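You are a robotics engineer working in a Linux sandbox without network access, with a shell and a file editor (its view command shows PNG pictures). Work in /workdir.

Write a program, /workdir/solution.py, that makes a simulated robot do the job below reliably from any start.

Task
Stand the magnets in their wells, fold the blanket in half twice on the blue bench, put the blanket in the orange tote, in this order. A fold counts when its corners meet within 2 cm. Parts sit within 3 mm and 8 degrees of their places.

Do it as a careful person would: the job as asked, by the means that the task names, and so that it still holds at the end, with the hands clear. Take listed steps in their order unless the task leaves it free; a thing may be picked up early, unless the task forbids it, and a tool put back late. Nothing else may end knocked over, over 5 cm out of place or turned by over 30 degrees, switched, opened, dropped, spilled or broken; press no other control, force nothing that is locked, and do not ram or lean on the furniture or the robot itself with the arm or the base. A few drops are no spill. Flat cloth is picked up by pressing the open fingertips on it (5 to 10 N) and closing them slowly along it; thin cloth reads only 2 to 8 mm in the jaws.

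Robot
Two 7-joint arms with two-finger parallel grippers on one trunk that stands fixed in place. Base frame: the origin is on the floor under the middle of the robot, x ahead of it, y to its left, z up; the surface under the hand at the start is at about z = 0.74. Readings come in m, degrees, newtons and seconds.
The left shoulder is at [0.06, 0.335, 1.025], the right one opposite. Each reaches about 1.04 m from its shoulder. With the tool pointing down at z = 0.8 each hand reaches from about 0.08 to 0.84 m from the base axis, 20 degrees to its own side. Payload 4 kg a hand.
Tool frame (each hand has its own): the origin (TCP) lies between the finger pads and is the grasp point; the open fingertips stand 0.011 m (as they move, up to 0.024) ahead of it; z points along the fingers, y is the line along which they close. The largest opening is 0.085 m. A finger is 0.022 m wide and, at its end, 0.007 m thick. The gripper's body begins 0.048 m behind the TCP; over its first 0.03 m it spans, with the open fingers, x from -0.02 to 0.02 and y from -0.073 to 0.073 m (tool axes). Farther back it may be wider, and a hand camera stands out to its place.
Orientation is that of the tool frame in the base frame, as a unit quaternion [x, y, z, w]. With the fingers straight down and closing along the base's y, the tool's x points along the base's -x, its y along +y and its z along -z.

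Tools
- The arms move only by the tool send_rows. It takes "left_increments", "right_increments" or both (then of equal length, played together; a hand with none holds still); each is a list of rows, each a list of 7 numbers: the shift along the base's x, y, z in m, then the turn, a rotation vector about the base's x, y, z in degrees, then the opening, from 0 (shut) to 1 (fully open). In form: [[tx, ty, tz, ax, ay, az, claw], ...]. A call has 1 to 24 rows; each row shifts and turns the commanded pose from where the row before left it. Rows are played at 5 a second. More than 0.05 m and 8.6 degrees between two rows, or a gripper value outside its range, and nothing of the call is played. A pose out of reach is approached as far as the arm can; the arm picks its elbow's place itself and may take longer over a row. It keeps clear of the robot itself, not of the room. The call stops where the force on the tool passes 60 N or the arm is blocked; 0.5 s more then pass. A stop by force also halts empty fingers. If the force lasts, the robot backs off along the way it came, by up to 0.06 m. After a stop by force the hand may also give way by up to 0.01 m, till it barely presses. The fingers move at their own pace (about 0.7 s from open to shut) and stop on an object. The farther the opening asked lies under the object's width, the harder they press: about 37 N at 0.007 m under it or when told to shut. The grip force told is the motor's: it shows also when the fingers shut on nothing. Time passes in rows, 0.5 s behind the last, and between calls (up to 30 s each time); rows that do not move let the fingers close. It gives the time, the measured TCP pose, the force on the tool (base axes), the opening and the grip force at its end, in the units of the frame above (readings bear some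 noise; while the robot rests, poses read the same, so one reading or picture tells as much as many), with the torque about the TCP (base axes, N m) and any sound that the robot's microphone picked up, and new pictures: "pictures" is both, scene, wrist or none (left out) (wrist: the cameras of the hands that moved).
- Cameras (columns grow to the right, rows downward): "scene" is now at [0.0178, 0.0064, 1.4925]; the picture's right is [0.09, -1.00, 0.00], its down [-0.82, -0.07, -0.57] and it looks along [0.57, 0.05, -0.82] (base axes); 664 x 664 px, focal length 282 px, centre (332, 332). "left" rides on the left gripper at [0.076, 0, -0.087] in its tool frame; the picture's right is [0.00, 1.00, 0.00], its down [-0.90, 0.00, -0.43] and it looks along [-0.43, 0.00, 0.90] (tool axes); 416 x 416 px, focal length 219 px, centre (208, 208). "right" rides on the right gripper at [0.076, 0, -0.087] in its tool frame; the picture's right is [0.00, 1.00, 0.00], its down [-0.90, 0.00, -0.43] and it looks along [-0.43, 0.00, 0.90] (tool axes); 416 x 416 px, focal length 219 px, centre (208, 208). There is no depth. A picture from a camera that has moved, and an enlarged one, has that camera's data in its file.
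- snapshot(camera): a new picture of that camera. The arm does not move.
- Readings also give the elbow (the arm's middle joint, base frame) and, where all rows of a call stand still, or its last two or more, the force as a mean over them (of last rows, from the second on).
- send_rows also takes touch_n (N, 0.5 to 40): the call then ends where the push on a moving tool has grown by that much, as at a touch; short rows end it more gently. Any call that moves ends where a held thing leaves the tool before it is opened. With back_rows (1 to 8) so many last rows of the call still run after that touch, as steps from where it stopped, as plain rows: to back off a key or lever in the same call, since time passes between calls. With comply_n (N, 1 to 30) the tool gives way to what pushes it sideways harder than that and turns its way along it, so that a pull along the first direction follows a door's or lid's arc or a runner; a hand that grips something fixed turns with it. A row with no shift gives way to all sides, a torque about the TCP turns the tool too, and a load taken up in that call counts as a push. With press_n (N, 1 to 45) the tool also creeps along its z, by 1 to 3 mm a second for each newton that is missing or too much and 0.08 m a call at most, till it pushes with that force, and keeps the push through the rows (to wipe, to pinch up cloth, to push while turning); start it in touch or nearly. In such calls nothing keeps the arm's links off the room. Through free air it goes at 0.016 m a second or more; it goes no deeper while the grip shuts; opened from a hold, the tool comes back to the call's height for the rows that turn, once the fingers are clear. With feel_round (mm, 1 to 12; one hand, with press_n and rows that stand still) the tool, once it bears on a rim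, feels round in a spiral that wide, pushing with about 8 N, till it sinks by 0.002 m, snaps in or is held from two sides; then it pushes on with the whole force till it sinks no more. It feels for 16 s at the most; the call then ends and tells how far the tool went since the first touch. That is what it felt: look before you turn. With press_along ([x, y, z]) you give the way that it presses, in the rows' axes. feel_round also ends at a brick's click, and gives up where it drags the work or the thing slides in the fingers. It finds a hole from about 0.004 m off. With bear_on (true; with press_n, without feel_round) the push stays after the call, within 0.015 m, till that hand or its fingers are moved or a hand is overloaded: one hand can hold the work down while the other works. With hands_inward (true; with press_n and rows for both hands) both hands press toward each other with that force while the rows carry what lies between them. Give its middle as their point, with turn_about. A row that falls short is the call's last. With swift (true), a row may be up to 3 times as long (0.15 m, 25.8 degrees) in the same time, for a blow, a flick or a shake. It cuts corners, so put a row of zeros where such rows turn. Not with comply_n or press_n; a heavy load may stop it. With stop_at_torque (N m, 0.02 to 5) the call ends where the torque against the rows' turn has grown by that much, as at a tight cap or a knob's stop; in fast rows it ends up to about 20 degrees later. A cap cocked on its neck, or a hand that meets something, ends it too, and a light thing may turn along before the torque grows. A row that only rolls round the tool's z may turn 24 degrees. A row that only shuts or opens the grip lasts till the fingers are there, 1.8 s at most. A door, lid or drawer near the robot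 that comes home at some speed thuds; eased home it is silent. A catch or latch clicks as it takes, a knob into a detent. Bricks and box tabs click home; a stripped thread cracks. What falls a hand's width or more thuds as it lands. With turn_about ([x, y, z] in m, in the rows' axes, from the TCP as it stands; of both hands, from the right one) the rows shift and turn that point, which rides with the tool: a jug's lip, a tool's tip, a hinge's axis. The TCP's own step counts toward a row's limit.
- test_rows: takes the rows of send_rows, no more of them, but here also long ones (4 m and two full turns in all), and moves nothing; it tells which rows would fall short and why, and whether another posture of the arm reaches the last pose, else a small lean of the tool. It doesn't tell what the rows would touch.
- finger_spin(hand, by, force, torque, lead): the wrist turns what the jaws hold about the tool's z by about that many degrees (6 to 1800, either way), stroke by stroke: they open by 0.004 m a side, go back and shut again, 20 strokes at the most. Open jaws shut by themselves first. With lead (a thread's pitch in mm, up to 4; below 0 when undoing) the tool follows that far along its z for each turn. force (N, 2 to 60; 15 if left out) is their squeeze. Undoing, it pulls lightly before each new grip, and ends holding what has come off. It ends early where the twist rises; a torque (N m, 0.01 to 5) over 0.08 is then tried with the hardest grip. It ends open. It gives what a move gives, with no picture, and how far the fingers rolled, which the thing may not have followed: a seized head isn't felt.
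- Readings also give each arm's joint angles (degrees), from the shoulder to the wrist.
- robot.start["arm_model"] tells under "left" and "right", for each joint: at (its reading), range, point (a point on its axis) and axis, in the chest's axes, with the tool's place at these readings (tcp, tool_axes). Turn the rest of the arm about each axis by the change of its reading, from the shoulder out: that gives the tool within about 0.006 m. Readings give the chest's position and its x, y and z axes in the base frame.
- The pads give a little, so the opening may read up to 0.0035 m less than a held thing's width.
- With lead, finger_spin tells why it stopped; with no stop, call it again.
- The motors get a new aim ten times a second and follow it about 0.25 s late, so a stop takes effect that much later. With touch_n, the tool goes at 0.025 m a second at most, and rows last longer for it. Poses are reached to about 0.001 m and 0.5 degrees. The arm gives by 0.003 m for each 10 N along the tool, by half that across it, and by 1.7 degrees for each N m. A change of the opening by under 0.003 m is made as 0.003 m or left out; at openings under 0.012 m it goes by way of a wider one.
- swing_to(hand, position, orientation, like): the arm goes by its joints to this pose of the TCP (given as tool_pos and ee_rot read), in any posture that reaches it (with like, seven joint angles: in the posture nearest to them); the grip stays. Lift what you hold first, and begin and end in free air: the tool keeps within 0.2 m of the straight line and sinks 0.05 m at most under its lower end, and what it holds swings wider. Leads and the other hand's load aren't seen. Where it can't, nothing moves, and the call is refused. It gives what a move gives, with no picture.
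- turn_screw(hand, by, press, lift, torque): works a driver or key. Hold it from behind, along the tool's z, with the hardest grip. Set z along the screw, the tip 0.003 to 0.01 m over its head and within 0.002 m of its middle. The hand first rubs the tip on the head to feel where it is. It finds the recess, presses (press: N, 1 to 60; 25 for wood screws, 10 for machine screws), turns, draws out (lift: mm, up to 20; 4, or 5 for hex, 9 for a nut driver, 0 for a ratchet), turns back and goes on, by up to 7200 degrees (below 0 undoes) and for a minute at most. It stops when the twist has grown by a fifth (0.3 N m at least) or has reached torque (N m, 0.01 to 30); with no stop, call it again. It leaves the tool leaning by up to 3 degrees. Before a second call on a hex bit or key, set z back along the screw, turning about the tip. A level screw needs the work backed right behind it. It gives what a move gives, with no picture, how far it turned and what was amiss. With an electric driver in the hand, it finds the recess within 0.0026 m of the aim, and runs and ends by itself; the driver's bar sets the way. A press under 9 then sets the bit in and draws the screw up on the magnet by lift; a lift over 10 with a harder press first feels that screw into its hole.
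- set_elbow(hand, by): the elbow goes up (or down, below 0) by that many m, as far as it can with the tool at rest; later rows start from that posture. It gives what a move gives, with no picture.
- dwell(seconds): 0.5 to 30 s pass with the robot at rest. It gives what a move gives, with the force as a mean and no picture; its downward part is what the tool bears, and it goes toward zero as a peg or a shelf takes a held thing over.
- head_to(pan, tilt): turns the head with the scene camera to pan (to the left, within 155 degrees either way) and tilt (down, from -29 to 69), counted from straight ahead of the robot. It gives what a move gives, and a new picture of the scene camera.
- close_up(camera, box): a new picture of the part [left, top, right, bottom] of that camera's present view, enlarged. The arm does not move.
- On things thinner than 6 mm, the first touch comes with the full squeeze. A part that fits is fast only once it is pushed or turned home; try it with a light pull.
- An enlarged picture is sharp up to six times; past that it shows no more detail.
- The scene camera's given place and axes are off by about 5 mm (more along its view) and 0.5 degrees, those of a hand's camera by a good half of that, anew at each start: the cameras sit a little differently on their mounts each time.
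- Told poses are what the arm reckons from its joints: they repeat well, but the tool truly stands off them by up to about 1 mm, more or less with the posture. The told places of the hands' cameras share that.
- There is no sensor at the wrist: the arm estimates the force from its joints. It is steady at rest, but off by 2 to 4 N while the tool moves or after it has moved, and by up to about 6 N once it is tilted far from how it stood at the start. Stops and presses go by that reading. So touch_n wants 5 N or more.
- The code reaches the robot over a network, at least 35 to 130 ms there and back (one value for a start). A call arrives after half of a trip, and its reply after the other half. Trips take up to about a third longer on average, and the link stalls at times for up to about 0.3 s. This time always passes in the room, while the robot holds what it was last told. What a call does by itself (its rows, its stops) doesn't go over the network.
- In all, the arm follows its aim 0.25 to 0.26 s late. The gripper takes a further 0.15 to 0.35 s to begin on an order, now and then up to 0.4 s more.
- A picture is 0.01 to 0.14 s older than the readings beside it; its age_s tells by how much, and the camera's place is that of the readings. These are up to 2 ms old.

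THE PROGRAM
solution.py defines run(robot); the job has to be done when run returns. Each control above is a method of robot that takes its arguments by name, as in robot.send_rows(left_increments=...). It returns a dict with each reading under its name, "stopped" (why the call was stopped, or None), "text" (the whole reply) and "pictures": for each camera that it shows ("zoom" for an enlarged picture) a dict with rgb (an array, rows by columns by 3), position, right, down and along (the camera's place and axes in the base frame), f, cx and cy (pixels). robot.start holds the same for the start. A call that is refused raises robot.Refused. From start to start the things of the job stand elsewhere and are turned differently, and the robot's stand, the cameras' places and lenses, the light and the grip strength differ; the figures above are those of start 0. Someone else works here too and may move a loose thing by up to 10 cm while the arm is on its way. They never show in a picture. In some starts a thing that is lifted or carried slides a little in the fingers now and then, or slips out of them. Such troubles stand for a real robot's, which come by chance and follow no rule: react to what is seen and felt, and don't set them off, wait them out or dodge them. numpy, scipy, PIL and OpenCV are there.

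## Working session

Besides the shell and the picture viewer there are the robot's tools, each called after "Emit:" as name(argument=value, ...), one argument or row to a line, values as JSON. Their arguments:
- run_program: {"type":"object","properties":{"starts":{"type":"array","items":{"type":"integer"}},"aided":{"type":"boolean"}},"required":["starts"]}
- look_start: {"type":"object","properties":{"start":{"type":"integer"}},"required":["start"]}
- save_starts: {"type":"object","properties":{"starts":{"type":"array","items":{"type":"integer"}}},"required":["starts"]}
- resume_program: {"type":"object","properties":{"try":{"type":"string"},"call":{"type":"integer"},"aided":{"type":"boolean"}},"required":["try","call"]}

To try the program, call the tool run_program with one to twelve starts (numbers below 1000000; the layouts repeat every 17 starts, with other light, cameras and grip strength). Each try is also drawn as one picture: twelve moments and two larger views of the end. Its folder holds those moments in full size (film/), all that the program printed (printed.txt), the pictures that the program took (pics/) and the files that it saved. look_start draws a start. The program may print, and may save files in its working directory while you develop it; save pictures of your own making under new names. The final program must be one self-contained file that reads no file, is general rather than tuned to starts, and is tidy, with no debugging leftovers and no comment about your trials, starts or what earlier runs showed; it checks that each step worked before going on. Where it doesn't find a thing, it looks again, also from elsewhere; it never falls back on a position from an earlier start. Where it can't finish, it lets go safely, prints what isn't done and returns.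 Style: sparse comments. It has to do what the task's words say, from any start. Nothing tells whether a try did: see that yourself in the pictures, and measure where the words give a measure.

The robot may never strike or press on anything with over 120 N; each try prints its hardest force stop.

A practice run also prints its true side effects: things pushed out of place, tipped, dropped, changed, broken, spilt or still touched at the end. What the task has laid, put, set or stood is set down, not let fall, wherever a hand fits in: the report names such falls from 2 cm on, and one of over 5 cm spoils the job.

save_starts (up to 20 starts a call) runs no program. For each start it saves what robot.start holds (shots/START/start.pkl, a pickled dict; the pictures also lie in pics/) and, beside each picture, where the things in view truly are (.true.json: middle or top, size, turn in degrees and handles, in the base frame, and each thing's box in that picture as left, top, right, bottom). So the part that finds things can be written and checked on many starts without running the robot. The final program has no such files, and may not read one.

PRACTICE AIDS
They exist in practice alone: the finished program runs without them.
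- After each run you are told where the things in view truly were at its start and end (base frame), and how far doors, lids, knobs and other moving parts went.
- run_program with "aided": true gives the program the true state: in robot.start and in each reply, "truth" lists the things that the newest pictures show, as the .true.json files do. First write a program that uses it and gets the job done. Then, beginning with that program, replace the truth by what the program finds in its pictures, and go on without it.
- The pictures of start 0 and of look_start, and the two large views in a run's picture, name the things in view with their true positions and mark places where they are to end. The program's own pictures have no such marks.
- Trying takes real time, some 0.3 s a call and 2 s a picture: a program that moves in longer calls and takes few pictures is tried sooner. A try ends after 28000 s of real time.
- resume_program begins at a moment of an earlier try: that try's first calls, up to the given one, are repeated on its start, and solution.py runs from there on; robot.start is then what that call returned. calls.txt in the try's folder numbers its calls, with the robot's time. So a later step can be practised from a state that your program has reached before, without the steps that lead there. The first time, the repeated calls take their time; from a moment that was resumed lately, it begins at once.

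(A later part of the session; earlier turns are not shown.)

```bash
cd /workdir; sed -n 1,450p dev/cloth.py
```

```text
# ---------------------------------------------------------------- the blanket: shapes

SHORT, LONG = 0.355, 0.475
SIZES = ((LONG, SHORT), (SHORT, LONG))
DIAGONAL, PACKET = math.hypot(SHORT, LONG), SHORT / 2 - 0.0035
JAWS, INSET = 0.058, 0.026
TWO_PLIES, FOUR_PLIES = 0.0014, 0.003
HEM, LET_GO = 0.03, 0.047
RIDGE, TAB = 0.02, 0.044  # cloth in the fingers when a ridge is gathered, and when a crease is rolled up


def shortfall(opening):
    """How far the open fingertips stand behind the shut ones."""
    return 0.0134 * (opening / STROKE) ** 2.7


def trail(f, sign, length, taken):
    """Stations that draw a hanging piece out flat round a frame's origin; `taken` of its length is in the fingers."""
    hang = length - taken
    path = ((-0.07, hang + 0.025), (0.07, hang - 0.055), (hang - 0.011, LET_GO + 0.02), (hang - 0.007, LET_GO))
    return [f.shifted(sign * (a - length / 2), up) for a, up in path]


def haul(edge, hang, last=0.015):
    """Stations that lower a hanging piece before the bench's edge and draw it up over that."""
    low = max(last, 0.03)
    return [edge.shifted(a, up) for a, up in ((-0.04, hang + 0.04), (-0.04, low + 0.01), (0.02, low), (hang + 0.03, last))]


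def haul_flaps(edge):
    """The same for the two free corners that hang from the diagonal."""
    return [edge.shifted(a, up) for a, up in ((0.15, 0.33), (-0.06, 0.32), (-0.06, 0.11), (0.05, 0.1), (0.29, 0.09))]


def trail_tail(f, back=0.0):
    """Points on the way of a hand that trails the hanging blanket; its lowest end comes to lie farther back by `back`."""
    return [f(-0.12, 0, 0.62), f(0.13 - back / 2, 0, 0.43 - back / 2), f(0.38 - back / 2, 0, 0.27 - back / 2)]


def midline(corners):
    """The line that best mirrors each side's two corners onto each other, and the width across."""
    left, right = corners.mean(1)
    f = line(left, right)

    def misfit(x):
        g = Frame(f(x[0]), f.az + x[1])
        return [e for a, b in corners for e in ((a + b - 2 * g.origin) @ g.ahead, (a - b) @ g.left)]

    shift, turn = optimize.least_squares(misfit, [0, 0], x_scale=[0.001, 0.2], gtol=1e-14).x
    return Frame(f(shift), f.az + turn), norm(left - right)


def crossing(f, g):
    """Where the crosswise axes of two frames meet."""
    return f(0, g.local(f.origin)[0] / -(f.left @ g.ahead))


class Outline:
    """The blanket as one picture shows it, laid onto the bench top."""
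    CELL = 0.0015

    def __init__(self, view, bench, centre, radius=0.45, z=TOP + 0.002):
        cells = grid(at(centre, z), radius, self.CELL)
        warm, green = view.sample((view.r - view.b) / (view.r + view.b), cells), view.sample(view.g / view.r, cells, 1)
        sure = ndimage.binary_opening(view.sample(view.yellow(), cells) > 0.5, iterations=2)
        cloth = (warm > 0.06) & (green > 0.73) & ndimage.binary_dilation(sure, iterations=5) & (bench.read(bench.space, cells) > -0.03)
        ring = next(iter(rings(ndimage.binary_opening(cloth, np.ones((3, 3))))), None)
        if ring is None or cv2.contourArea(ring) * self.CELL ** 2 < 0.001:
            raise Setback('the blanket is not in view')
        self.view = view
        inside = filled(ring, cloth)
        self.inside = at(cells[inside], TOP)
        shading = view.sample(ndimage.gaussian_gradient_magnitude(np.log(view.r + view.g), 0.8), cells)
        inner = ndimage.binary_erosion(inside, iterations=6)
        self.relief = (np.clip(shading / np.median(shading[inside]) - 2, 0, 4) * inner)[inside]
        self.rim = at(cells[ring[:, 1], ring[:, 0]], TOP)
        backdrop = ndimage.binary_dilation((warm < -0.04) | (green < 0.67), np.ones((3, 3)), 4)
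        self.clear = self.rim[backdrop[ring[:, 1], ring[:, 0]]]
        self.centre = self.inside.mean(0)

    def lobe(self, point, radius=0.04):
        """The share of a disc round a rim point that is cloth, and the way into the cloth."""
        near = self.inside[norm(self.inside - point) < radius]
        return len(near) * self.CELL ** 2 / (math.pi * radius ** 2), unit(near.mean(0) - point)

    def corner(self, toward):
        """The corner that stands out most that way, and the ways along its two edges if it lies flat and square."""
        index = (self.rim @ toward).argmax()
        tip = self.rim[index]
        ring = np.roll(self.rim, -index, 0)
        a, b = line(ring[30], ring[4]), line(ring[-30], ring[-4])
        if abs(a.left @ b.left) < 0.35 and self.view.shows(tip) and norm(crossing(a, b) - tip) < 0.008:
            return crossing(a, b), [a.left, b.left]
        return tip, []

    def roughness(self, a, b):
        """How uneven the cloth looks along a stretch of its rim."""
        ahead, left = line(a, b).local(self.inside)
        near = (abs(ahead) < 0.06) & (abs(left) < norm(a - b) / 2)
        return self.relief[near].mean() if near.any() else 4.0

    def edge(self, f, offsets, reach=0.04):
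        """The straight edge near a frame's crosswise axis between two offsets, and how far the rim strays from it."""
        ahead, left = f.local(self.clear)
        near = (abs(ahead) < reach) & (left > min(offsets)) & (left < max(offsets))
        if near.sum() * self.CELL < 0.03:
            raise Setback('an edge of the blanket is not where it should be')
        fit = optimize.least_squares(lambda x: x[0] + x[1] * left[near] - ahead[near], [np.median(ahead[near]), 0],
                                     x_scale=[0.001, 0.01], loss='soft_l1', f_scale=0.001, gtol=1e-14)
        return Frame(f(fit.x[0]), f.az - math.degrees(fit.x[1])), np.percentile(abs(fit.fun), 90)

    def hems(self):
        """The straight stretches of rim that may be whole edges: a blemish, the ends, and the blanket's size from there."""
        ends = cv2.approxPolyDP(self.rim[:, :2].astype(np.float32), 0.012, True)[:, 0]
        ends = np.c_[ends, np.full(len(ends), TOP)]
        for (a, b), (length, width) in itertools.product(zip(ends, np.roll(ends, 1, 0)), SIZES):
            if line(a, b).local(self.centre)[0] < 0:
                a, b = b, a
            f, lack = line(a, b), width - norm(a - b)
            if -0.025 < lack < 0.11 and length - 0.14 < f.local(self.rim)[0].max() < length + 0.06:
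                try:
                    a, b = (self.edge(Frame(p, f.az), (0.01 * s, 0.08 * s), 0.015)[0].origin for p, s in ((a, -1), (b, 1)))
                except Setback:
                    continue
                rough = max(self.roughness(a, a - 0.08 * f.left), self.roughness(b, b + 0.08 * f.left))
                blunt = max(abs(self.lobe(p)[0] - 0.25) for p in (a, b))
                f, half = line(a, b), norm(a - b) / 2
                ahead, left = f.local(self.inside)
                inner = left[abs(ahead - HEM - 0.022) < 0.004]
                side_tuck = lack > 0.02 and np.ptp(left[ahead > length / 2]) < width - 0.02
                print('hem', width, round(lack, 3), round(rough, 2), round(blunt, 3), side_tuck, float(f.az), f.origin)
                if blunt < 0.2 and len(inner) and np.ptp(inner) > 0.2:
                    yield (max(lack, 0) / 0.02 + rough / 0.3 + blunt / 0.05 + 3.5 * (width > length) + 4 * side_tuck,
                           (f(0, min(half, inner.max() + 0.01)), f(0, max(-half, inner.min() - 0.01))), length, width)

    def corners(self, az):
        """Where the four edges meet, by side (left, right) and end (ahead, behind), and how ragged the edges are."""
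        centre, _, turn = cv2.minAreaRect(self.rim[:, :2].astype(np.float32))
        edges = []
        for quarter in (0, 180, 90, -90):
            f = Frame(np.r_[centre, TOP], az + wrap(4 * (turn - az)) / 4 + quarter)
            ahead, left = f.local(self.rim)
            edges.append(self.edge(f.shifted(ahead.max()), 0.75 * np.array([left.min(), left.max()])))
        frames, strays = zip(*edges)
        return np.array([[crossing(side, end) for end in frames[:2]] for side in frames[2:]]), np.array(strays)


# ---------------------------------------------------------------- the blanket: where to work

def dangling(hand, p):
    return easiest(hand, p, tilt=45, tilts=(-20, 40 + 90 * min(p[..., 2].max() - TOP, 0.55)))


class Flap:
    """The half that the second fold turns over; its frame stands at the first crease's end and faces along the side edge.

    One hand holds that end by a rolled-up tab; the other scoops up the two loose corners.
    """

    def __init__(self, f, scooper, length=LONG / 2):
        self.f, self.length = f, length
        self.scooper, self.holder, self.sense = scooper, OTHER[scooper], -SIDE[scooper]

    def __call__(self, ahead, inward, up=0.0):
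        return self.f(ahead, self.sense * inward, up)

    def grip(self):
        """The holder's pose for rolling up the tab, and its cost."""
        q, cost = easiest(self.holder, self(-0.016, 0.012), self.f.az + 90 * self.sense, 0, (-35, 10))
        return moved(q, 0.008 * np.sign(q[..., 4:5]) * at(axes(q)[0], 0)), cost + (q[..., 4] / 25) ** 2

    def scoop(self, ahead, inward, up, tilt, roll, opening):
        """The scooper's pose with the tip of its lower finger at a place."""
        q = rolled(pose(self(ahead, inward, up), self.f.az, tilt, -50 * self.sense), roll * self.sense)
        _, y, z = axes(q)
        return moved(q, shortfall(opening) * z - self.sense * opening / 2 * y)

    def options(self, inward, ups, yaw, overhang, slack, lean=40, banks=45):
        """Both hands' choices with the side edge at some distance inward."""
        tilt = self.grip()[0][..., 4:5]
        q, cost = choices(self.holder, self(-TAB - slack, inward[0], ups[0]), self.f.az + self.sense * yaw, 0, (-40, 40), roll=45)
        return {self.holder: (q, cost + ((q[..., 4] - tilt) / 70) ** 2),
                self.scooper: choices(self.scooper, self(overhang - self.length, inward[1], ups[1]), self.f.az, 10,
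                                      (0, lean), roll=banks)}

    def carrying(self, drag, overhang=0.027):
        """The way that lifts the side edge, drags the whole piece outward, and turns the tab half over."""
        for inward, up in ((0.025 - drag / 6, 0.06), (0.05 - drag / 2, 0.1), (0.06 - drag, 0.12)):
            yield self.options((inward, inward + 0.3 * up), (up, up), 90, overhang, 0.01)
        for inward, ups, yaw in ((0.155, (0.15, 0.09), 60), (0.185, (0.155, 0.09), 10), (0.215, (0.14, 0.08), -40)):
            yield self.options((inward - drag, inward - drag), ups, yaw, overhang, 0.03)

    def landing(self, overhang=0.027, depth=0.024):
        """The way on which the side edge comes down, a sheet's width inward."""
        yield self.options((SHORT - 0.11, SHORT - 0.11), (0.12, 0.07), -90, overhang, 0.03)
        yield self.options((SHORT - 0.03, SHORT - 0.025 - depth), (0.04, 0.032), -90, overhang, 0.025, 20, 15)
        for backs, ups in (((0.009, 0.002), (0.025, 0.02)), ((0.005, 0.001), (0.013, 0.012))):
            yield self.options((SHORT - backs[0], SHORT - backs[1] - depth), ups, -90, overhang - 0.001, 0.012, 10, 0)

    def shifted(self, drag):
        return Flap(Frame(self(0, -drag), self.f.az), self.scooper, self.length)


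class Layout:
    """Chooses places and hand poses that both arms reach with ease."""

    def __init__(self, bench):
        self.bench = bench
        self.tails = {h: self.plan_tail(h) for h in HANDS}
        self.flaps = self.plan_flaps()
        self.picker, self.rough = self.plan_long_lay()
        self.scooper = HANDS[int((bench.tote.origin - bench.middle) @ bench.front.left < 0)]

    def frames(self, footprint, turns, count=400):
        """Frames in which the points (ahead, left, margin) lie on free bench."""
        spots = self.bench.spots
        every = Frame(np.repeat(spots, len(turns), 0), np.tile(turns, len(spots)))
        lack = np.max([margin - self.bench.room(every(a, s)) for a, s, margin in footprint], 0)
        fitting = np.flatnonzero(lack <= max(np.sort(lack)[10], 0))
        near = norm(every.origin[fitting, :2]) < norm(every.origin[fitting, :2]).min() + 0.2
        return every[np.random.default_rng(0).permutation(fitting[near])[:count]]

    def plan_tail(self, holder):
        """Where one hand trails the lowest end over the bench for the other."""
        taker = OTHER[holder]
        turns = self.bench.front.az + SIDE[holder] * np.arange(30, 151, 15)
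        f = self.frames([(-0.12, 0, 0.09), (0.1, 0, 0.11), (0.3, 0, 0.08)], turns)
        track = [dangling(holder, p) for p in trail_tail(f)]
        cost = sum(c + self.hazard({holder: q, taker: resting(taker, self.bench.middle)}) for q, c in track)
        for a in (0, 0.17):
            q, c = choices(taker, f(a), f.az, 10, (-20, 40))
            cost += (c + self.hazard({taker: q, holder: track[-1][0][:, None]})).min(-1)
        return f[cost.argmin()]

    def plan_flaps(self):
        """Where at the bench's edge the blanket is drawn up when it hangs from its diagonal."""
        edge = self.bench.edge(0.23)
        cramped = sum(np.maximum(0.06 - self.bench.read(self.bench.clutter, edge(0.29, s * 0.27)), 0) for s in (-1, 1))
        return edge[(self.effort(self.abreast(haul_flaps(edge), DIAGONAL - 0.07)) + 60 * cramped).argmin()]

    def sheets(self, length, width):
        """Frames that face away from the robot, with room for the flat blanket."""
        turns = self.bench.front.az + np.arange(-120, 121, 7.5)
        turns = turns[abs(wrap(turns - heading(self.bench.middle) / 2)) < 70]
        return self.frames([(a * length / 2, s * width / 2, 0.02) for s in (1, 0, -1) for a in (1.1, 0.3, -0.3, -1)], turns, 250)

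    def plan_long_lay(self):
        """The hand that takes a flap, and where to lay the blanket so that the short edge on its side is within reach."""
        f = self.sheets(SHORT, LONG)
        laying = self.effort(self.abreast(trail(f, -1, SHORT, 0.04), LONG - 0.06, 60))
        plans = []
        for h in HANDS:
            side = Frame(f(0, SIDE[h] * (LONG / 2 - HEM)), f.az)
            cost = laying + 2 * np.minimum(*(self.astride(side.turned(turn), SHORT)[1] for turn in (90, -90)))
            plans.append((cost.min(), h, f[cost.argmin()]))
        print('rough', [(round(float(c), 1), h, float(f.az)) for c, h, f in plans])
        return min(plans, key=lambda plan: plan[0])[1:]

    def lays(self, length, width, taken):
        """The ways to draw the blanket out by an edge: forth or back, the stations, where it comes to lie, and a cost."""
        front, f = self.bench.edge(width / 2 + 0.02), self.sheets(length, width)
        ways = [(sign, trail(f, sign, length, taken), f, 2) for sign in (1, -1)]
        ways.append((1, haul(front, length - taken, LET_GO), front.shifted(0.03 + length / 2), 0))
        for sign, stations, f, bias in ways:
            folding = np.min([self.astride(f.turned(turn), SHORT)[1] for turn in ((0,) if length > width else (90, -90))], 0)
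            yield sign, stations, f, bias + 2 * folding + self.bench.crowding(f.box(length, width))

    def plan_short_lay(self, span):
        """The stations and the place for the blanket when it hangs from a short edge."""
        plans = []
        for _, stations, f, cost in self.lays(LONG, SHORT, 0.04):
            cost = cost + self.effort(self.abreast(stations, span, 60))
            best = cost.argmin()
            plans.append((cost[best], [g[best] for g in stations], f[best]))
        print('short', [round(float(plan[0]), 1) for plan in plans])
        return min(plans, key=lambda plan: plan[0])[1:]

    def plan_spread(self, ends, length, width):
        """For drawing the blanket out by a hem: the cost, the grips, the stations, and where it comes to lie."""
        hem, span = line(*ends).shifted(HEM), norm(ends[0] - ends[1])
        plans = []
        for sign, stations, f, cost in self.lays(length, width, HEM + RIDGE):
            start = hem.turned(90 + 90 * sign)
            grips, pinching = self.astride(start, span)
            cost = cost + 2 * pinching + self.effort(self.track(start, grips, stations))
            best = cost.argmin()
            plans.append((cost[best], grips, [g[best] for g in stations], f[best].box(length + 0.06, width + 0.06)))
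        print('spreading', [round(float(plan[0]), 1) for plan in plans])
        return min(plans, key=lambda plan: plan[0])

    def hazard(self, poses):
        """A cost for hands that come near each other or the things on the bench."""
        low = sum(np.maximum(0.01 - self.bench.headroom(balls(h, poses[h])[..., 1:8, :], RADII[1:8]), 0) for h in HANDS)
        gap = clearance(poses)
        return (np.maximum(0.06 - gap, 0) / 0.04) ** 2 + (np.maximum(0.015 - gap, 0) / 0.004) ** 2 + (low / 0.01) ** 2

    def pair(self, options):
        """The best of both hands' choices taken together, and its cost."""
        (a, left), (b, right) = (options[h] for h in HANDS)
        cost = left[..., :, None] + right[..., None, :] + self.hazard({'left': a[..., :, None, :], 'right': b[..., None, :, :]})
        cost = cost.reshape(left.shape[:-1] + (-1,))
        i, j = np.divmod(cost.argmin(-1), right.shape[-1])
        return {'left': pick(a, i), 'right': pick(b, j)}, cost.min(-1)

    def effort(self, track):
        """A quick estimate of a track's cost."""
        return sum(sum(c.min(-1) for _, c in options.values())
                   + np.minimum(self.hazard({h: pick(q, c.argmin(-1)) for h, (q, c) in options.items()}), 1)
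                   for options in track)

    def astride(self, f, width):
        """The best poses for pinching the two ends of a crease, and their cost."""
        turns, leans = np.repeat([-90, 90], 7), np.tile(np.arange(-20, 41, 10), 2)
        q = {h: pose(f(0, SIDE[h] * (width / 2 - INSET))[..., None, :], f.az[..., None] + turns, leans) for h in HANDS}
        return self.pair({h: (q[h], strain(h, q[h]) + ((leans - 5) / 60) ** 2) for h in HANDS})

    def abreast(self, stations, width, turn=30):
        """Both hands' choices at each station, side by side and turned toward each other."""
        for g in stations:
            up = g.origin[..., 2].max() - TOP
            yield {h: choices(h, g(0, SIDE[h] * width / 2), g.az - SIDE[h] * turn, 100 * up - 15, (-40, 55 + 90 * up), 45)
                   for h in HANDS}

    def track(self, start, grips, stations):
        """Both hands' choices on the way that lifts a pinched line and takes it through the stations."""
        width = norm(grips['left'][:3] - grips['right'][:3])
        first = stations[0]
        lift = [Frame(at(start.origin + s * (first.origin - start.origin), TOP + r * (first.origin[..., 2] - TOP + 0.02)),
                      start.az + s * wrap(first.az - start.az)) for s, r in ((0.05, 0.5), (0.2, 1), (0.6, 1))]
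        for g in lift + stations:
            up = g.origin[..., 2].max() - TOP
            options = {h: choices(h, g(0, SIDE[h] * width / 2), q[3] + g.az - start.az, q[4], (-20, 40 + 100 * up),
                                  roll=45 if up < 0.035 else 60) for h, q in grips.items()}
            yield {h: (q, cost + ((q[..., 4] - grips[h][4]) / 50) ** 2) for h, (q, cost) in options.items()}

    def plan_drag(self, flap):
        """How far to drag the piece toward the tote before the flap is turned over, and the cost."""
        drags = np.arange(0, 0.31, 0.03)
        costs = [drag + sum(c.min(-1) for options in (*list(flap.carrying(drag))[2::3], *flap.shifted(drag).landing())
                            for _, c in options.values())
                 + (np.maximum(0.06 - self.bench.room(flap(-LONG / 4, SHORT / 2 - drag)), 0) / 0.015) ** 2 for drag in drags]
        return drags[np.argmin(costs, 0)], np.min(costs, 0)

    def plan_storing(self, hand, crease, bed):
        """A cost, the grip on the packet's crease, and the way over the tote's rim; both frames face the way that it is drawn."""
        def best(poses, costs):
            poses = poses.reshape(-1, 6)
            costs = costs.ravel() + self.hazard({hand: poses, OTHER[hand]: resting(OTHER[hand], self.bench.middle)})
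            return poses[costs.argmin()], costs.min()

        plans = []
        for turn in (90, -90):
            grip, cost = best(*choices(hand, crease(-0.016), crease.az + turn, 0, (-20, 35)))
            track = [best(*choices(hand, f(ahead, 0, up), f.az + turn, grip[4], (-20, 40), roll=30)) for f, ahead, up in (
                (crease, -0.044, 0.04), (crease, -0.035, 0.085), (bed, -0.14, 0.085), (bed, -0.05, 0.085),
                (bed, 0.035, 0.07), (bed, 0.054, 0.035), (bed, 0.057, 0.015))]
            grip[5] = -2 * axes(grip)[1] @ crease.ahead
            plans.append((cost + sum(c for _, c in track) / 2, hand, grip, [q for q, _ in track]))
        print('storing', hand, [(plan[0], plan[2][3:]) for plan in plans])
        return min(plans, key=lambda plan: plan[0])

    def plan_half(self, start):
        """The stations that draw the first fold up over the bench's edge, and where the piece comes to lie."""
        edge, plans = self.bench.edge(SHORT / 2 + 0.02), []
        for margin in np.arange(0.03, 0.2, 0.03):
            stations, f = haul(edge, LONG / 2 - RIDGE + margin - 0.03), edge.shifted(margin + LONG / 4)
            flap = Flap(Frame(f(LONG / 4, SIDE[self.scooper] * SHORT / 2), f.az), self.scooper)
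            parts = (self.effort(self.track(start, self.astride(start, SHORT)[0], stations)), norm(edge.origin - start.origin), 3 * margin,
                     self.bench.crowding(f.box(LONG / 2, SHORT)), 2 * flap.grip()[1], self.plan_drag(flap)[1],
                     (np.maximum(0.15 - self.bench.tote.outside(flap(-0.17, 0)), 0) / 0.01) ** 2,
                     sum(2 * strain(self.scooper, flap.scoop(a, 0, 0.015, 10, 10, 0.04)) for a in (-0.1, -0.22)))
            cost = sum(parts)
            best = cost.argmin()
            plans.append((cost[best], [g[best] for g in stations], f[best], [round(float(np.broadcast_to(p, cost.shape)[best]), 1) for p in parts]))
        print('half', min(plans, key=lambda plan: plan[0])[3])
        return min(plans, key=lambda plan: plan[0])[1:3]


# ---------------------------------------------------------------- the blanket: handling

class Blanket:
    def __init__(self, arms, bench, bed):
        self.arms, self.bench, self.layout = arms, bench, Layout(bench)
        self.bed = bed
        self.drawn, self.free_corner = np.zeros(3), None
        self.expect(bench.heap)

    def place(self):
        """The middle of the tote's large compartment."""
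        return self.bench.tote.shifted(self.bed, FLOOR)

    def expect(self, centre, size=0.4):
        """Notes where to look for the blanket next."""
        self.whereabouts = Frame(at(centre, TOP), self.bench.front.az).box(size, size)

    def check_hold(self, *hands):
        if not all(self.arms.holds(h) for h in hands or HANDS):
            raise Setback('the blanket slipped out')

    def gather(self, poses, wide, narrow=0.012, above=0.04, drift=np.zeros(3), force=8):
        """Presses the open fingertips on the cloth and draws them together along it; the hands go by drift meanwhile."""
        arms = self.arms
        for h in poses:
            arms.claw[h] = wide / STROKE
        arms.glide({h: [moved(q, (up + 0.00018 * abs(q[4])) * UP) for up in (above, 0.006 - shortfall(wide))]
                    for h, q in poses.items()})
        count = round((wide - narrow) / 0.006)
        widths = np.linspace(wide, narrow, count + 1)
        shifts = drift / count - 0.6 * np.diff(shortfall(widths))[:, None] * UP
        press = dict(press_n=force, press_along=[0, 0, -1])
        for _ in range(3):
            arms.play({h: [[0] * 6 + [wide / STROKE]] * 4 for h in poses}, **press)
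            if all(arms.now[h + '_ft_force'][2] > 5 for h in poses):
                break
        arms.play({h: np.c_[shifts, np.zeros((count, 3)), widths[1:] / STROKE] for h in poses}, **press)
        for h in poses:
            arms.claw[h] = narrow / STROKE
        print('pinch', [(arms.gap(h), arms.now[h + '_ft_force'][2]) for h in poses])

    def lift(self, *hands, least=TWO_PLIES):
        """Shuts the fingers and, if they pinch enough, lifts that off the bench; tells whether it came along."""
        self.arms.claw.update(dict.fromkeys(hands, 0))
        self.drawn = np.zeros(3)
        for rows, gap in (([[0, 0, 0.002, 0, 0, 0, 0]] + [[0] * 7] * 4, least), ([[0, 0, 0.012, 0, 0, 0, 0]] * 2, TWO_PLIES)):
            self.arms.play({h: rows for h in hands})
            print('lifted', [(self.arms.gap(h), self.arms.now[h + '_grasp_force']) for h in hands])
            if min(map(self.arms.gap, hands)) < gap:
                return False
        return True

    def pinch(self, hand, q, opening):
        self.gather({hand: q}, opening)
        return self.lift(hand)

    def beside(self, hand, q, cost):
        """The best of a hand's choices, with the other hand where it is."""
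        cost = cost + self.layout.hazard({hand: q, OTHER[hand]: self.arms.pose(OTHER[hand])})
        return q.reshape(-1, 6)[cost.argmin()]

    def carry(self, station, width, turn=30):
        """Lifts both hands a little and brings them side by side."""
        goals = self.layout.pair(next(self.layout.abreast([station], width, turn)))[0]
        self.arms.glide({h: [in_reach(h, moved(self.arms.pose(h), 0.08 * UP)), goals[h]] for h in HANDS})
        self.check_hold()

    def follow(self, track):
        """Lets the hanging piece come to rest, and lays it down through the last three stations."""
        track = [self.layout.pair(options)[0] for options in track]
```

```bash
cd /workdir; sed -n 450,900p dev/cloth.py
```

```text
        track = [self.layout.pair(options)[0] for options in track]
        for part, step, rest in ((track[:-3], 0.04, 3), (track[-3:], 0.028, 0)):
            self.arms.glide({h: [p[h] for p in part] for h in HANDS}, step=step, rest=rest)
            print('follow', [self.arms.gap(h) for h in HANDS])
            self.check_hold()

    def sweep_off(self, hands, ahead, opening=0.026, rise=0.0):
        """Opens the fingers and brushes the gathered cloth down ahead of them."""
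        arms = self.arms
        arms.grip(hands, opening)
        steps = ((0.006 + rise) * UP + ahead / 3, (0.008 + rise) * UP + ahead, 0.08 * UP + ahead)
        arms.glide({h: [in_reach(h, moved(arms.pose(h), d)) for d in steps] for h in hands}, step=0.02, close=True)

    def span(self):
        return norm(self.arms.tip('left') - self.arms.tip('right'))

    def stretch(self, most):
        """Draws the hands apart until the cloth is taut; gives the span."""
        arms = self.arms
        along = unit(arms.tip('left') - arms.tip('right'))
        for _ in range(3):
            more = max(most - self.span(), 0.004) / 2 * along
            reply = arms.glide({h: [moved(arms.pose(h), SIDE[h] * more)] for h in HANDS}, step=0.01, ease=False, touch_n=7)
            if not reply['stopped'] or np.subtract(reply['right_ft_force'], reply['left_ft_force']) @ along > 4:
                break
        print('stretch', self.span())
        self.check_hold()
        return self.span()

    def let_go(self):
        self.arms.grip(HANDS, 0.078)
        self.arms.rise(*HANDS, z=TOP + 0.1)

    def put_down(self):
        """Sets whatever is held aloft down on the free bench, and opens the hands."""
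        arms, f = self.arms, self.layout.flaps.shifted(0.25)
        holders = [h for h in HANDS if arms.holds(h)]
        if any(arms.tip(h)[2] > TOP + 0.1 for h in holders):
            self.expect(f.origin, 0.5)
            with contextlib.suppress(Setback):
                if len(holders) == 2:
                    for up in (0.4, 0.06):
                        self.carry(f.shifted(0, up), min(self.span(), 0.3))
                else:
                    hand, = holders
                    arms.withdraw(OTHER[hand])
                    arms.go(hand, *(dangling(hand, at(p, TOP + up))[0]
                                    for p, up in ((arms.tip(hand), 0.55), (f.origin, 0.55), (f.origin, 0.06))))
        self.let_go()

    # From the heap to the flat sheet

    def take_any(self, outline, extra):
        """Pinches the heap at its most pointed end, or a folded piece at its free corners."""
        rim = outline.rim[::8]
        lobes = [outline.lobe(p) for p in rim]
        spots = rim + (0.03 + 1.5 * extra) * np.array([inward for _, inward in lobes])
        hand = nearer(outline.centre)
        q, cost = easiest(hand, spots, swing=30)
        cost += 3 * np.array([share for share, _ in lobes]) - 2 * norm(rim - outline.centre)
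        cost += (self.bench.read(self.bench.space, q) < 0.04) + 3 * (abs(self.bench.tote.outside(q)) < 0.05)
        if self.free_corner is not None:
            cost += 10 * apart(rim, self.free_corner)
            self.free_corner = None
        self.arms.reach({hand: in_reach(hand, moved(q[cost.argmin()], 0.12 * UP))})
        if not self.pinch(hand, q[cost.argmin()], JAWS + extra):
            raise Setback('could not pick up the blanket')
        return hand

    def peek(self, hand, f, length, width):
        """The outline in a part of the bench, as the free hand sees it."""
        self.arms.claw[hand] = 1.0
        self.arms.rise(hand, z=TOP + 0.1)
        view = self.arms.view_from(hand, self.beside(hand, *sightings(hand, f.box(length, width))))
        return Outline(view, self.bench, f.origin, 0.3)

    def end_grip(self, hand, point, az, swing):
        """A pose with the low edges of the fingertips astride a point, facing along a line either way."""
        q = self.beside(hand, *choices(hand, np.tile(point, (2, 1)), az + np.array([0, 180]), 10, (-20, 40), swing))
        return moved(q, 0.011 * np.sign(q[4]) * at(axes(q)[0], 0))

    def take_tail(self, holder):
        """Lets the blanket hang, trails its lowest end over the bench, and pinches that with the other hand."""
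        arms, taker, f = self.arms, OTHER[holder], self.layout.tails[holder]
        back, extra, trailed = 0, 0, False
        for _ in range(4):
            if not trailed:
                arms.withdraw(taker)
                top, *rest = (dangling(holder, p)[0] for p in trail_tail(f, back))
                arms.go(holder, in_reach(holder, dangling(holder, at(arms.tip(holder), top[2]))[0]), top, rest=3)
                self.expect(f(0.1), 0.5)
                self.check_hold(holder)
                arms.go(holder, *rest, step=0.035)
            self.check_hold(holder)
            outline = self.peek(taker, f.shifted(0.08), 0.36, 0.22)
            tip, edges = outline.corner(-f.ahead)
            inward = unit(sum(edges)) if edges else outline.lobe(tip)[1]
            q = self.end_grip(taker, tip + (0.031 + extra) * inward, heading(inward), 30)
            print('tail', f.local(tip), heading(inward) - f.az, bool(edges), strain(taker, q), q[3:])
            trailed = strain(taker, q) < 2
            if not trailed:
                back = np.clip(back + f.local(tip)[0] - 0.08, 0, 0.24)
            elif self.pinch(taker, q, 0.044 + extra):
                return
            else:
                extra += 0.008
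        raise Setback('could not pinch the trailing end')

    def holds_diagonal(self):
        self.carry(self.layout.flaps.shifted(0.22, 0.22), min(self.span(), 0.42))
        return self.stretch(DIAGONAL) > DIAGONAL - 0.105

    def take_flap(self):
        """Lays the two free corners on the bench and changes one hand over to one; tells whether that worked."""
        arms, f, picker = self.arms, self.layout.flaps, self.layout.picker
        self.follow(self.layout.abreast(haul_flaps(f), self.span() - 0.02))
        self.expect(f(0.2), 0.5)
        arms.grip([picker], STROKE)
        kept = at(arms.tip(OTHER[picker]), TOP)
        for extra in (0, 0.004, 0.008):
            outline = self.peek(picker, Frame(f(0.12, SIDE[picker] * 0.04), f.az), 0.26, 0.36)
            corners = [outline.corner(way(f.az + 180 - SIDE[picker] * turn)) for turn in (30, 15, 45, 0, -25)]
            print('flap', [(np.round(f.local(tip), 3), bool(edges), round(apart(tip, kept), 3)) for tip, edges in corners])
            corners = [(tip, edges) for tip, edges in corners if edges and f.local(tip)[0] < 0.2]
            if not corners:
                break
            tip, edges = max(corners, key=lambda corner: apart(corner[0], kept))
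            across, along = sorted(edges, key=lambda edge: edge @ (kept - tip))
            q = self.end_grip(picker, tip + (HEM + extra) * across + (INSET + extra) * along, heading(along), 15)
            if strain(picker, q) < 3 and self.pinch(picker, q, 0.044 + extra):
                return True
        return False

    def shed_flap(self):
        """Lifts the new corner steeply over the old one, so that the other flap slides off the edge between them."""
        high = self.layout.picker
        low = OTHER[high]
        foot, length = self.arms.tip(low), self.span() + 0.02
        out = unit(at(self.arms.tip(high) - foot, 0))
        goals, cost = self.layout.pair({low: choices(low, foot, heading(out), 35, (0, 50), 90),
                                        high: choices(high, foot + length * (0.35 * out + 0.94 * UP), None, 40, (0, 70), 45)})
        print('shed', cost, goals)
        with contextlib.suppress(Setback):
            self.arms.glide({low: [self.arms.pose(low), goals[low]], high: [moved(self.arms.pose(high), 0.06 * UP), goals[high]]}, rest=2)
        print('follow', [self.arms.gap(h) for h in HANDS])

    def holds_edge(self):
        self.shed_flap()
        self.carry(self.layout.rough.shifted(0, 0.4), min(self.span(), SHORT - 0.11), 60)
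        return SHORT - 0.115 < self.stretch(LONG - 0.025) < LONG - 0.032

    def lay_down(self, stations, whereabouts):
        """Lets go of the edge that was drawn through some stations."""
        self.drawn = unit(at(stations[-1].origin - stations[0].origin, 0))
        self.whereabouts = whereabouts
        self.let_go()

    def lay_by_edge(self):
        span, f = self.span() - 0.012, self.layout.rough
        if span > SHORT - 0.03:
            middle = Frame(f(0, SIDE[self.layout.picker] * (LONG - 0.1 - span) / 2), f.az)
            stations, size = trail(middle, -1, SHORT, 0.04), (SHORT, LONG)
        else:
            (stations, f), size = self.layout.plan_short_lay(span), (LONG, SHORT)
        self.follow(self.layout.abreast(stations, span, 60))
        self.lay_down(stations, f.box(*np.add(size, 0.06)))

    def lay_roughly(self, holder):
        """Goes hand over hand by the lowest end to two opposite corners, then to an edge, and lays the blanket down."""
        for _ in range(10):
            try:
                self.take_tail(holder)
                holder = OTHER[holder]
                if self.holds_diagonal():
                    holder = self.layout.picker
                    if self.take_flap() and self.holds_edge():
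                        return self.lay_by_edge()
            except Setback as setback:
                print('SETBACK', setback, self.arms.now['time'])
                if not any(map(self.arms.holds, HANDS)):
                    raise
            holder = holder if self.arms.holds(holder) else OTHER[holder]
        raise Setback('could not get hold of an edge')

    def spread(self, grips, stations, whereabouts):
        """Takes the blanket by an edge and draws it out flat."""
        self.arms.reach({h: moved(q, 0.07 * UP) for h, q in grips.items()})
        self.gather(grips, 0.044)
        self.take_along(stations)
        self.lay_down(stations, whereabouts)

    def find(self):
        """The outline of the whole blanket."""
        for size in (0.5, 0.6, 0.6):
            try:
                outline = self.inspect(self.whereabouts)
            except Setback:
                self.expect(survey_bench(self.arms, self.bench.tote).heap, size)
                continue
            centre, sides, turn = cv2.minAreaRect(outline.rim[:, :2].astype(np.float32))
            hidden = (~outline.view.unscreened(outline.rim)).mean()
            print('found', hidden, sides)
            self.whereabouts = Frame(np.r_[centre, TOP], turn).box(*(np.array(sides) + 0.06 + 0.3 * hidden))
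            if hidden < 0.1 + 2 * (size - 0.5):
                return outline
        raise Setback('got no clear view of the blanket')

    def flat_corners(self, outline):
        """The corners, those of the surer end first, if the blanket lies flat; else None.

        The end that trailed last is sure. The other may then be tucked in, for it drops open when it hangs.
        """
        _, sides, turn = cv2.minAreaRect(outline.rim[:, :2].astype(np.float32))
        f = Frame(np.tile(outline.centre, (2, 1)), turn + 90 * (sides[0] < sides[1]) + np.array([0, 180]))
        if abs(np.sort(sides) - (SHORT, LONG)).max() > 0.065:
            return None
        corners, strays = outline.corners(f.az[self.layout.astride(f, SHORT)[1].argmin()])
        trailed = abs(f.ahead[0] @ self.drawn) > 0.8
        doubts = corners[0] @ self.drawn if trailed else [outline.roughness(*corners[:, end]) for end in (0, 1)]
        corners = corners[:, np.argsort(doubts)]
        lengths, widths = norm(corners[:, 0] - corners[:, 1]) - LONG, norm(corners[0] - corners[1]) - SHORT
        blunt = norm(outline.rim - corners[..., None, :]).min(-1) * outline.view.unscreened(corners)
        print('size', 1000 * lengths, 1000 * widths, 1000 * strays, 1000 * blunt.ravel(), [outline.roughness(*corners[:, end]) for end in (0, 1)], corners[..., :2].ravel())
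        if (lengths.max() > 0.015 or lengths.min() < (-0.065 if trailed else -0.012) or (abs(widths) > (0.012, 0.025)).any()
                or blunt[:, 0].max() > 0.009 or strays[2:].max() > 0.005):
            return None
        corners[:, 1] = corners[:, 0] + LONG * unit(corners[:, 1] - corners[:, 0])
        return corners

    def spreads(self, outline):
        """Plans for drawing the blanket out again, best first; not by the edge that was held last, which may hide a tuck."""
        plans = [(blemish, self.layout.plan_spread(ends, *size)) for blemish, ends, *size in outline.hems()
                 if line(*ends).ahead @ self.drawn > -0.7]
        return [plan[1:] for _, plan in sorted(plans, key=lambda p: p[0] + p[1][0] / 15) if plan[0] < 40]

    def unfold(self, afresh):
        """Works on the blanket, by how it looks, until it lies flat; gives its corners."""
        spreads = failures = 0
        for round_ in range(20):
            try:
                outline = self.find()
                with contextlib.suppress(Setback):
                    corners = self.flat_corners(outline)
                    if corners is not None and round_ >= afresh:
                        return corners
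                plans = self.spreads(outline) if spreads < 5 else []
                if len(plans) > failures // 2:
                    spreads += 1
                    self.spread(*plans[failures // 2])
                    print('STAGE spread', self.arms.now['time'])
                else:
                    spreads = 0
                    self.lay_roughly(self.take_any(outline, 0.008 * (failures % 3)))
                    print('STAGE rough', self.arms.now['time'])
                failures = 0
            except Setback as setback:
                print('SETBACK', setback, self.arms.now['time'])
                failures += 1
                self.put_down()
        raise Setback('could not lay the blanket flat')

    # Folding

    def inspect(self, points, z=TOP + 0.002):
        return Outline(self.arms.overlook(points), self.bench, points.mean(0), z=z)

    def measure(self, f, length, width, z=TOP + 0.002):
        """The corners of the piece, which must lie flat and be of the given size."""
        self.whereabouts = f.box(length + 0.08, width + 0.08)
        self.free_corner = f(-length / 2, -SIDE[self.layout.scooper] * width / 2)
        corners, strays = self.inspect(self.whereabouts, z).corners(f.az)
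        lengths, widths = norm(corners[:, 0] - corners[:, 1]) - length, norm(corners[0] - corners[1]) - width
        print('size', 1000 * lengths, 1000 * widths, 1000 * strays, corners[..., :2].ravel())
        if max(abs(lengths).max(), abs(widths).max()) > 0.03:
            raise Setback('the blanket does not lie as it should')
        return corners

    def refine(self, corners):
        """Corrects each side's corners by how the hand over that side sees the surer end."""
        f, width = midline(corners)
        options = {h: choices(h, q[:3] + 0.2 * UP, q[3], q[4], (-20, 40)) for h, q in self.layout.astride(f, width)[0].items()}
        reply = self.arms.reach(self.layout.pair(options)[0], 'wrist')
        for h, side in zip(HANDS, corners):
            with contextlib.suppress(Setback):
                outline = Outline(self.arms.look(h, reply), self.bench, f.origin, 0.35)
                shift = outline.edge(Frame(side[0], f.az), -SIDE[h] * np.array([0.02, 0.11]), 0.015)[0].origin - side[0]
                print('refine', h, round(1000 * shift @ f.ahead, 1))
                side += shift

    def take_along(self, stations):
        """Lifts the pinched line, so that the plies hang together, and lays them down through the stations."""
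        grips = {h: self.arms.pose(h) for h in HANDS}
        if not self.lift(*HANDS):
            raise Setback('could not pinch the crease')
        self.follow(self.layout.track(line(*(at(grips[h][:3], TOP) for h in HANDS)), grips, stations))

    def fold_once(self, corners):
        """Folds the long way, by the crease; gives the place of the folded piece."""
        with contextlib.suppress(Setback):
            self.refine(corners)
        f, width = midline(corners)
        grips = self.layout.astride(f, width)[0]
        stations, half = self.layout.plan_half(f)
        if max(apart(self.arms.tip(h), grips[h][:3]) for h in HANDS) > 0.05:
            self.arms.reach({h: moved(q, 0.07 * UP) for h, q in grips.items()})
        self.gather(grips, 0.042)
        self.take_along(stations)
        self.sweep_off(HANDS, 0.03 * half.ahead)
        return half

    def take_half(self, flap, least):
        """Rolls up the crease's end with one hand, and slides the other along the raised side edge to the loose corners."""
        arms, holder, scooper = self.arms, flap.holder, flap.scooper
        grip = flap.grip()[0]
        low, raised, eased, out = (pose(flap(*p), *grip[3:]) for p in (
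            (-0.06, 0.018, 0.06), (-0.095, 0.03, 0.1), (-0.065, 0.02, 0.075), (-0.052, 0.012, 0.035)))
        above, beside, entry, under = (flap.scoop(-0.105, *p, 12, 40, 0.06) for p in (
            (-0.08, 0.13), (-0.035, 0.036), (-0.025, 0.016), (0.036, 0.014)))
        arms.reach({holder: moved(grip, 0.07 * UP), scooper: above})
        self.gather({holder: grip}, 0.056, drift=-0.026 * flap.f.ahead)
        if not self.lift(holder, least=least):
            raise Setback('could not roll up the crease')
        arms.glide({holder: [low, raised], scooper: [above, above]}, step=0.02, openings={scooper: 0.06})
        arms.go(scooper, beside, entry, step=0.03, close=True)
        if arms.go(scooper, under, step=0.012, close=True, touch_n=10)['stopped']:
            raise Setback('the finger did not get under the edge')
        along = dict(step=0.012, ease=False, close=True)
        arms.glide({holder: [eased], scooper: [flap.scoop(-0.15, 0.028, 0.016, 10, 25, 0.045)]}, openings={scooper: 0.045}, **along)
        end = (0.022 - flap.length, 0.022, 0.014, 5, 0)
        arms.glide({holder: [out], scooper: [flap.scoop(*end, 0.025)]}, openings={scooper: 0.025}, **along)
        arms.go(scooper, flap.scoop(*end, 0), step=0.005, ease=False, openings={scooper: 0}, close=True)
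        view = arms.look(holder, arms.go(holder, moved(raised, -0.02 * flap.f.ahead), step=0.03, pictures='wrist', close=True))
        print('pinch', arms.gap(holder), arms.gap(scooper), arms.tip(scooper))
        if min(map(arms.gap, HANDS)) < TWO_PLIES:
            raise Setback('did not get both corners')
        return self.held_corner(view, scooper)

    def held_corner(self, view, hand):
        """How far the held corner stands out behind the fingers' middle, and how deep it lies between them."""
        x, _, z = axes(self.arms.pose(hand))
        behind, deep = np.mgrid[0.013:0.07:0.001, 0:0.05:0.001]
        cloth = view.sample(view.yellow(), self.arms.tip(hand) - behind[..., None] * x - deep[..., None] * z) > 0.5
        print('cloth', cloth.sum(0), cloth.sum(1))
        if cloth.sum() < 20:
            return 0.01, 0.024
        return 0.0125 + 0.001 * cloth[:, 3:15].sum(0).max(), 0.001 * cloth.sum(1).max()

    def smooth_tab(self, flap):
        self.sweep_off([flap.holder], 0.06 * flap.f.ahead, 0.009, -0.007)

    def drop_half(self, flap):
        """Lays the side edge back where it was."""
        arms = self.arms
        arms.grip([flap.scooper], 0.04)
        arms.go(flap.scooper, *(moved(arms.pose(flap.scooper), flap(0, -0.06, up) - flap.f.origin) for up in (0.03, 0.14)), close=True)
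        if arms.holds(flap.holder):
            arms.go(flap.holder, pose(flap(-TAB, 0.012, 0.014), *arms.pose(flap.holder)[3:]), step=0.02)
            self.smooth_tab(flap)
        arms.rise(flap.holder)

    def through(self, track, **options):
        track = [self.layout.pair(choice)[0] for choice in track]
        reply = self.arms.glide({h: [p[h] for p in track] for h in HANDS}, close=True, **options)
        print('follow', [self.arms.gap(h) for h in HANDS])
        self.check_hold()
        return reply

    def turn_over(self, flap, overhang, depth):
        """Carries the side edge across and sets it on the other, as the hands' cameras show that; gives the packet's place."""
        arms, drag = self.arms, self.layout.plan_drag(flap)[0]
        self.whereabouts = Frame(flap(-LONG / 4, SHORT / 2 - drag / 2), flap.f.az).box(0.35, 0.45 + drag)
        reply = self.through(flap.carrying(drag, overhang), step=0.025, pictures='wrist')
        inward = flap.sense * flap.f.left
        far, near = (Outline(arms.look(h, reply), self.bench, flap(-0.1, SHORT - drag), 0.25).corner(inward + s * flap.f.ahead)[0]
                     for h, s in ((flap.holder, 1), (flap.scooper, -1)))
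        print('found', far, near, norm(far - near) - flap.length, drag, overhang, depth)
        if abs(norm(far - near) - flap.length) > 0.02:
            raise Setback('lost sight of the lower corners')
        flap = Flap(Frame(far, heading(far - near)), flap.scooper, norm(far - near)).shifted(SHORT)
        self.through(flap.landing(overhang, depth), step=0.02)
        self.smooth_tab(flap)
        arms.go(flap.scooper, moved(arms.pose(flap.scooper), 0.028 * inward), step=0.005, openings={flap.scooper: 0.06}, close=True)
        arms.rise(*HANDS, z=TOP + 0.12)
        return Frame(flap(-flap.length / 2, 0.75 * SHORT), flap.f.az)

    def fold_again(self, half):
        """Turns the half on the tote's side over onto the other; gives the packet's place."""
        for least in (FOUR_PLIES, TWO_PLIES, TWO_PLIES):
            far, near = self.measure(half, LONG / 2, SHORT)[HANDS.index(self.layout.scooper)]
            flap = Flap(Frame(far, heading(far - near)), self.layout.scooper, norm(far - near))
            try:
                hold = self.take_half(flap, least)
            except Setback as setback:
                print('SETBACK', setback, self.arms.now['time'])
                self.drop_half(flap)
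            else:
                return self.turn_over(flap, *hold)
        raise Setback('could not take up the side edge')

    def check_packet(self, f, z=TOP + 0.002):
        """The corners of the twice folded blanket, which must meet."""
        corners = self.measure(f, LONG / 2, PACKET, z)
        return corners

    def take_packet(self, packet):
        """Rolls up the middle of the last crease; gives the hand, its way into the tote, and the way that the packet is drawn."""
        arms, side = self.arms, self.layout.scooper
        for least in (FOUR_PLIES, FOUR_PLIES, TWO_PLIES):
            far, near = self.check_packet(packet)[HANDS.index(side)]
            crease, bed = (f.turned(90 * SIDE[side]) for f in (Frame((far + near) / 2, heading(far - near)), self.place()))
            _, hand, grip, track = min((self.layout.plan_storing(h, crease, bed) for h in HANDS), key=lambda plan: plan[0])
            arms.reach({hand: moved(grip, 0.07 * UP)})
            self.gather({hand: grip}, 0.06, 0.016, drift=-0.024 * crease.ahead)
            if self.lift(hand, least=least):
                return hand, track, bed.ahead
            self.sweep_off([hand], 0.04 * crease.ahead, 0.03)
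        raise Setback('could not pick up the folded blanket')

    def put_away(self, packet):
        """Draws the packet by its crease over the tote's rim."""
        self.bench.tote = survey_tote(self.arms, self.bench.tote)[0]
        hand, track, ahead = self.take_packet(packet)
        self.whereabouts = Frame((packet.origin + self.bench.tote.origin) / 2, packet.az).box(0.4, 0.55)
        self.arms.go(hand, *track, step=0.02)
        print('follow', [self.arms.gap(h) for h in HANDS])
        self.check_hold(hand)
        self.sweep_off([hand], 0.024 * ahead, 0.03)
        self.check_packet(self.place(), TOP + FLOOR + 0.002)

    def fold_and_store(self):
        """Folds the blanket and lays it in the tote, starting over when a step fails."""
        for attempt in range(5):
            corners = self.unfold(attempt > 0)
            print('STAGE flat', self.arms.now['time'])
            try:
                half = self.fold_once(corners)
                print('STAGE half', self.arms.now['time'])
                packet = self.fold_again(half)
                print('STAGE quarter', self.arms.now['time'])
                self.put_away(packet)
                print('STAGE done', self.arms.now['time'])
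                return
            except Setback as setback:
                print('SETBACK', setback, self.arms.now['time'])
                self.put_down()
        raise Setback('the folds did not come out right')
```

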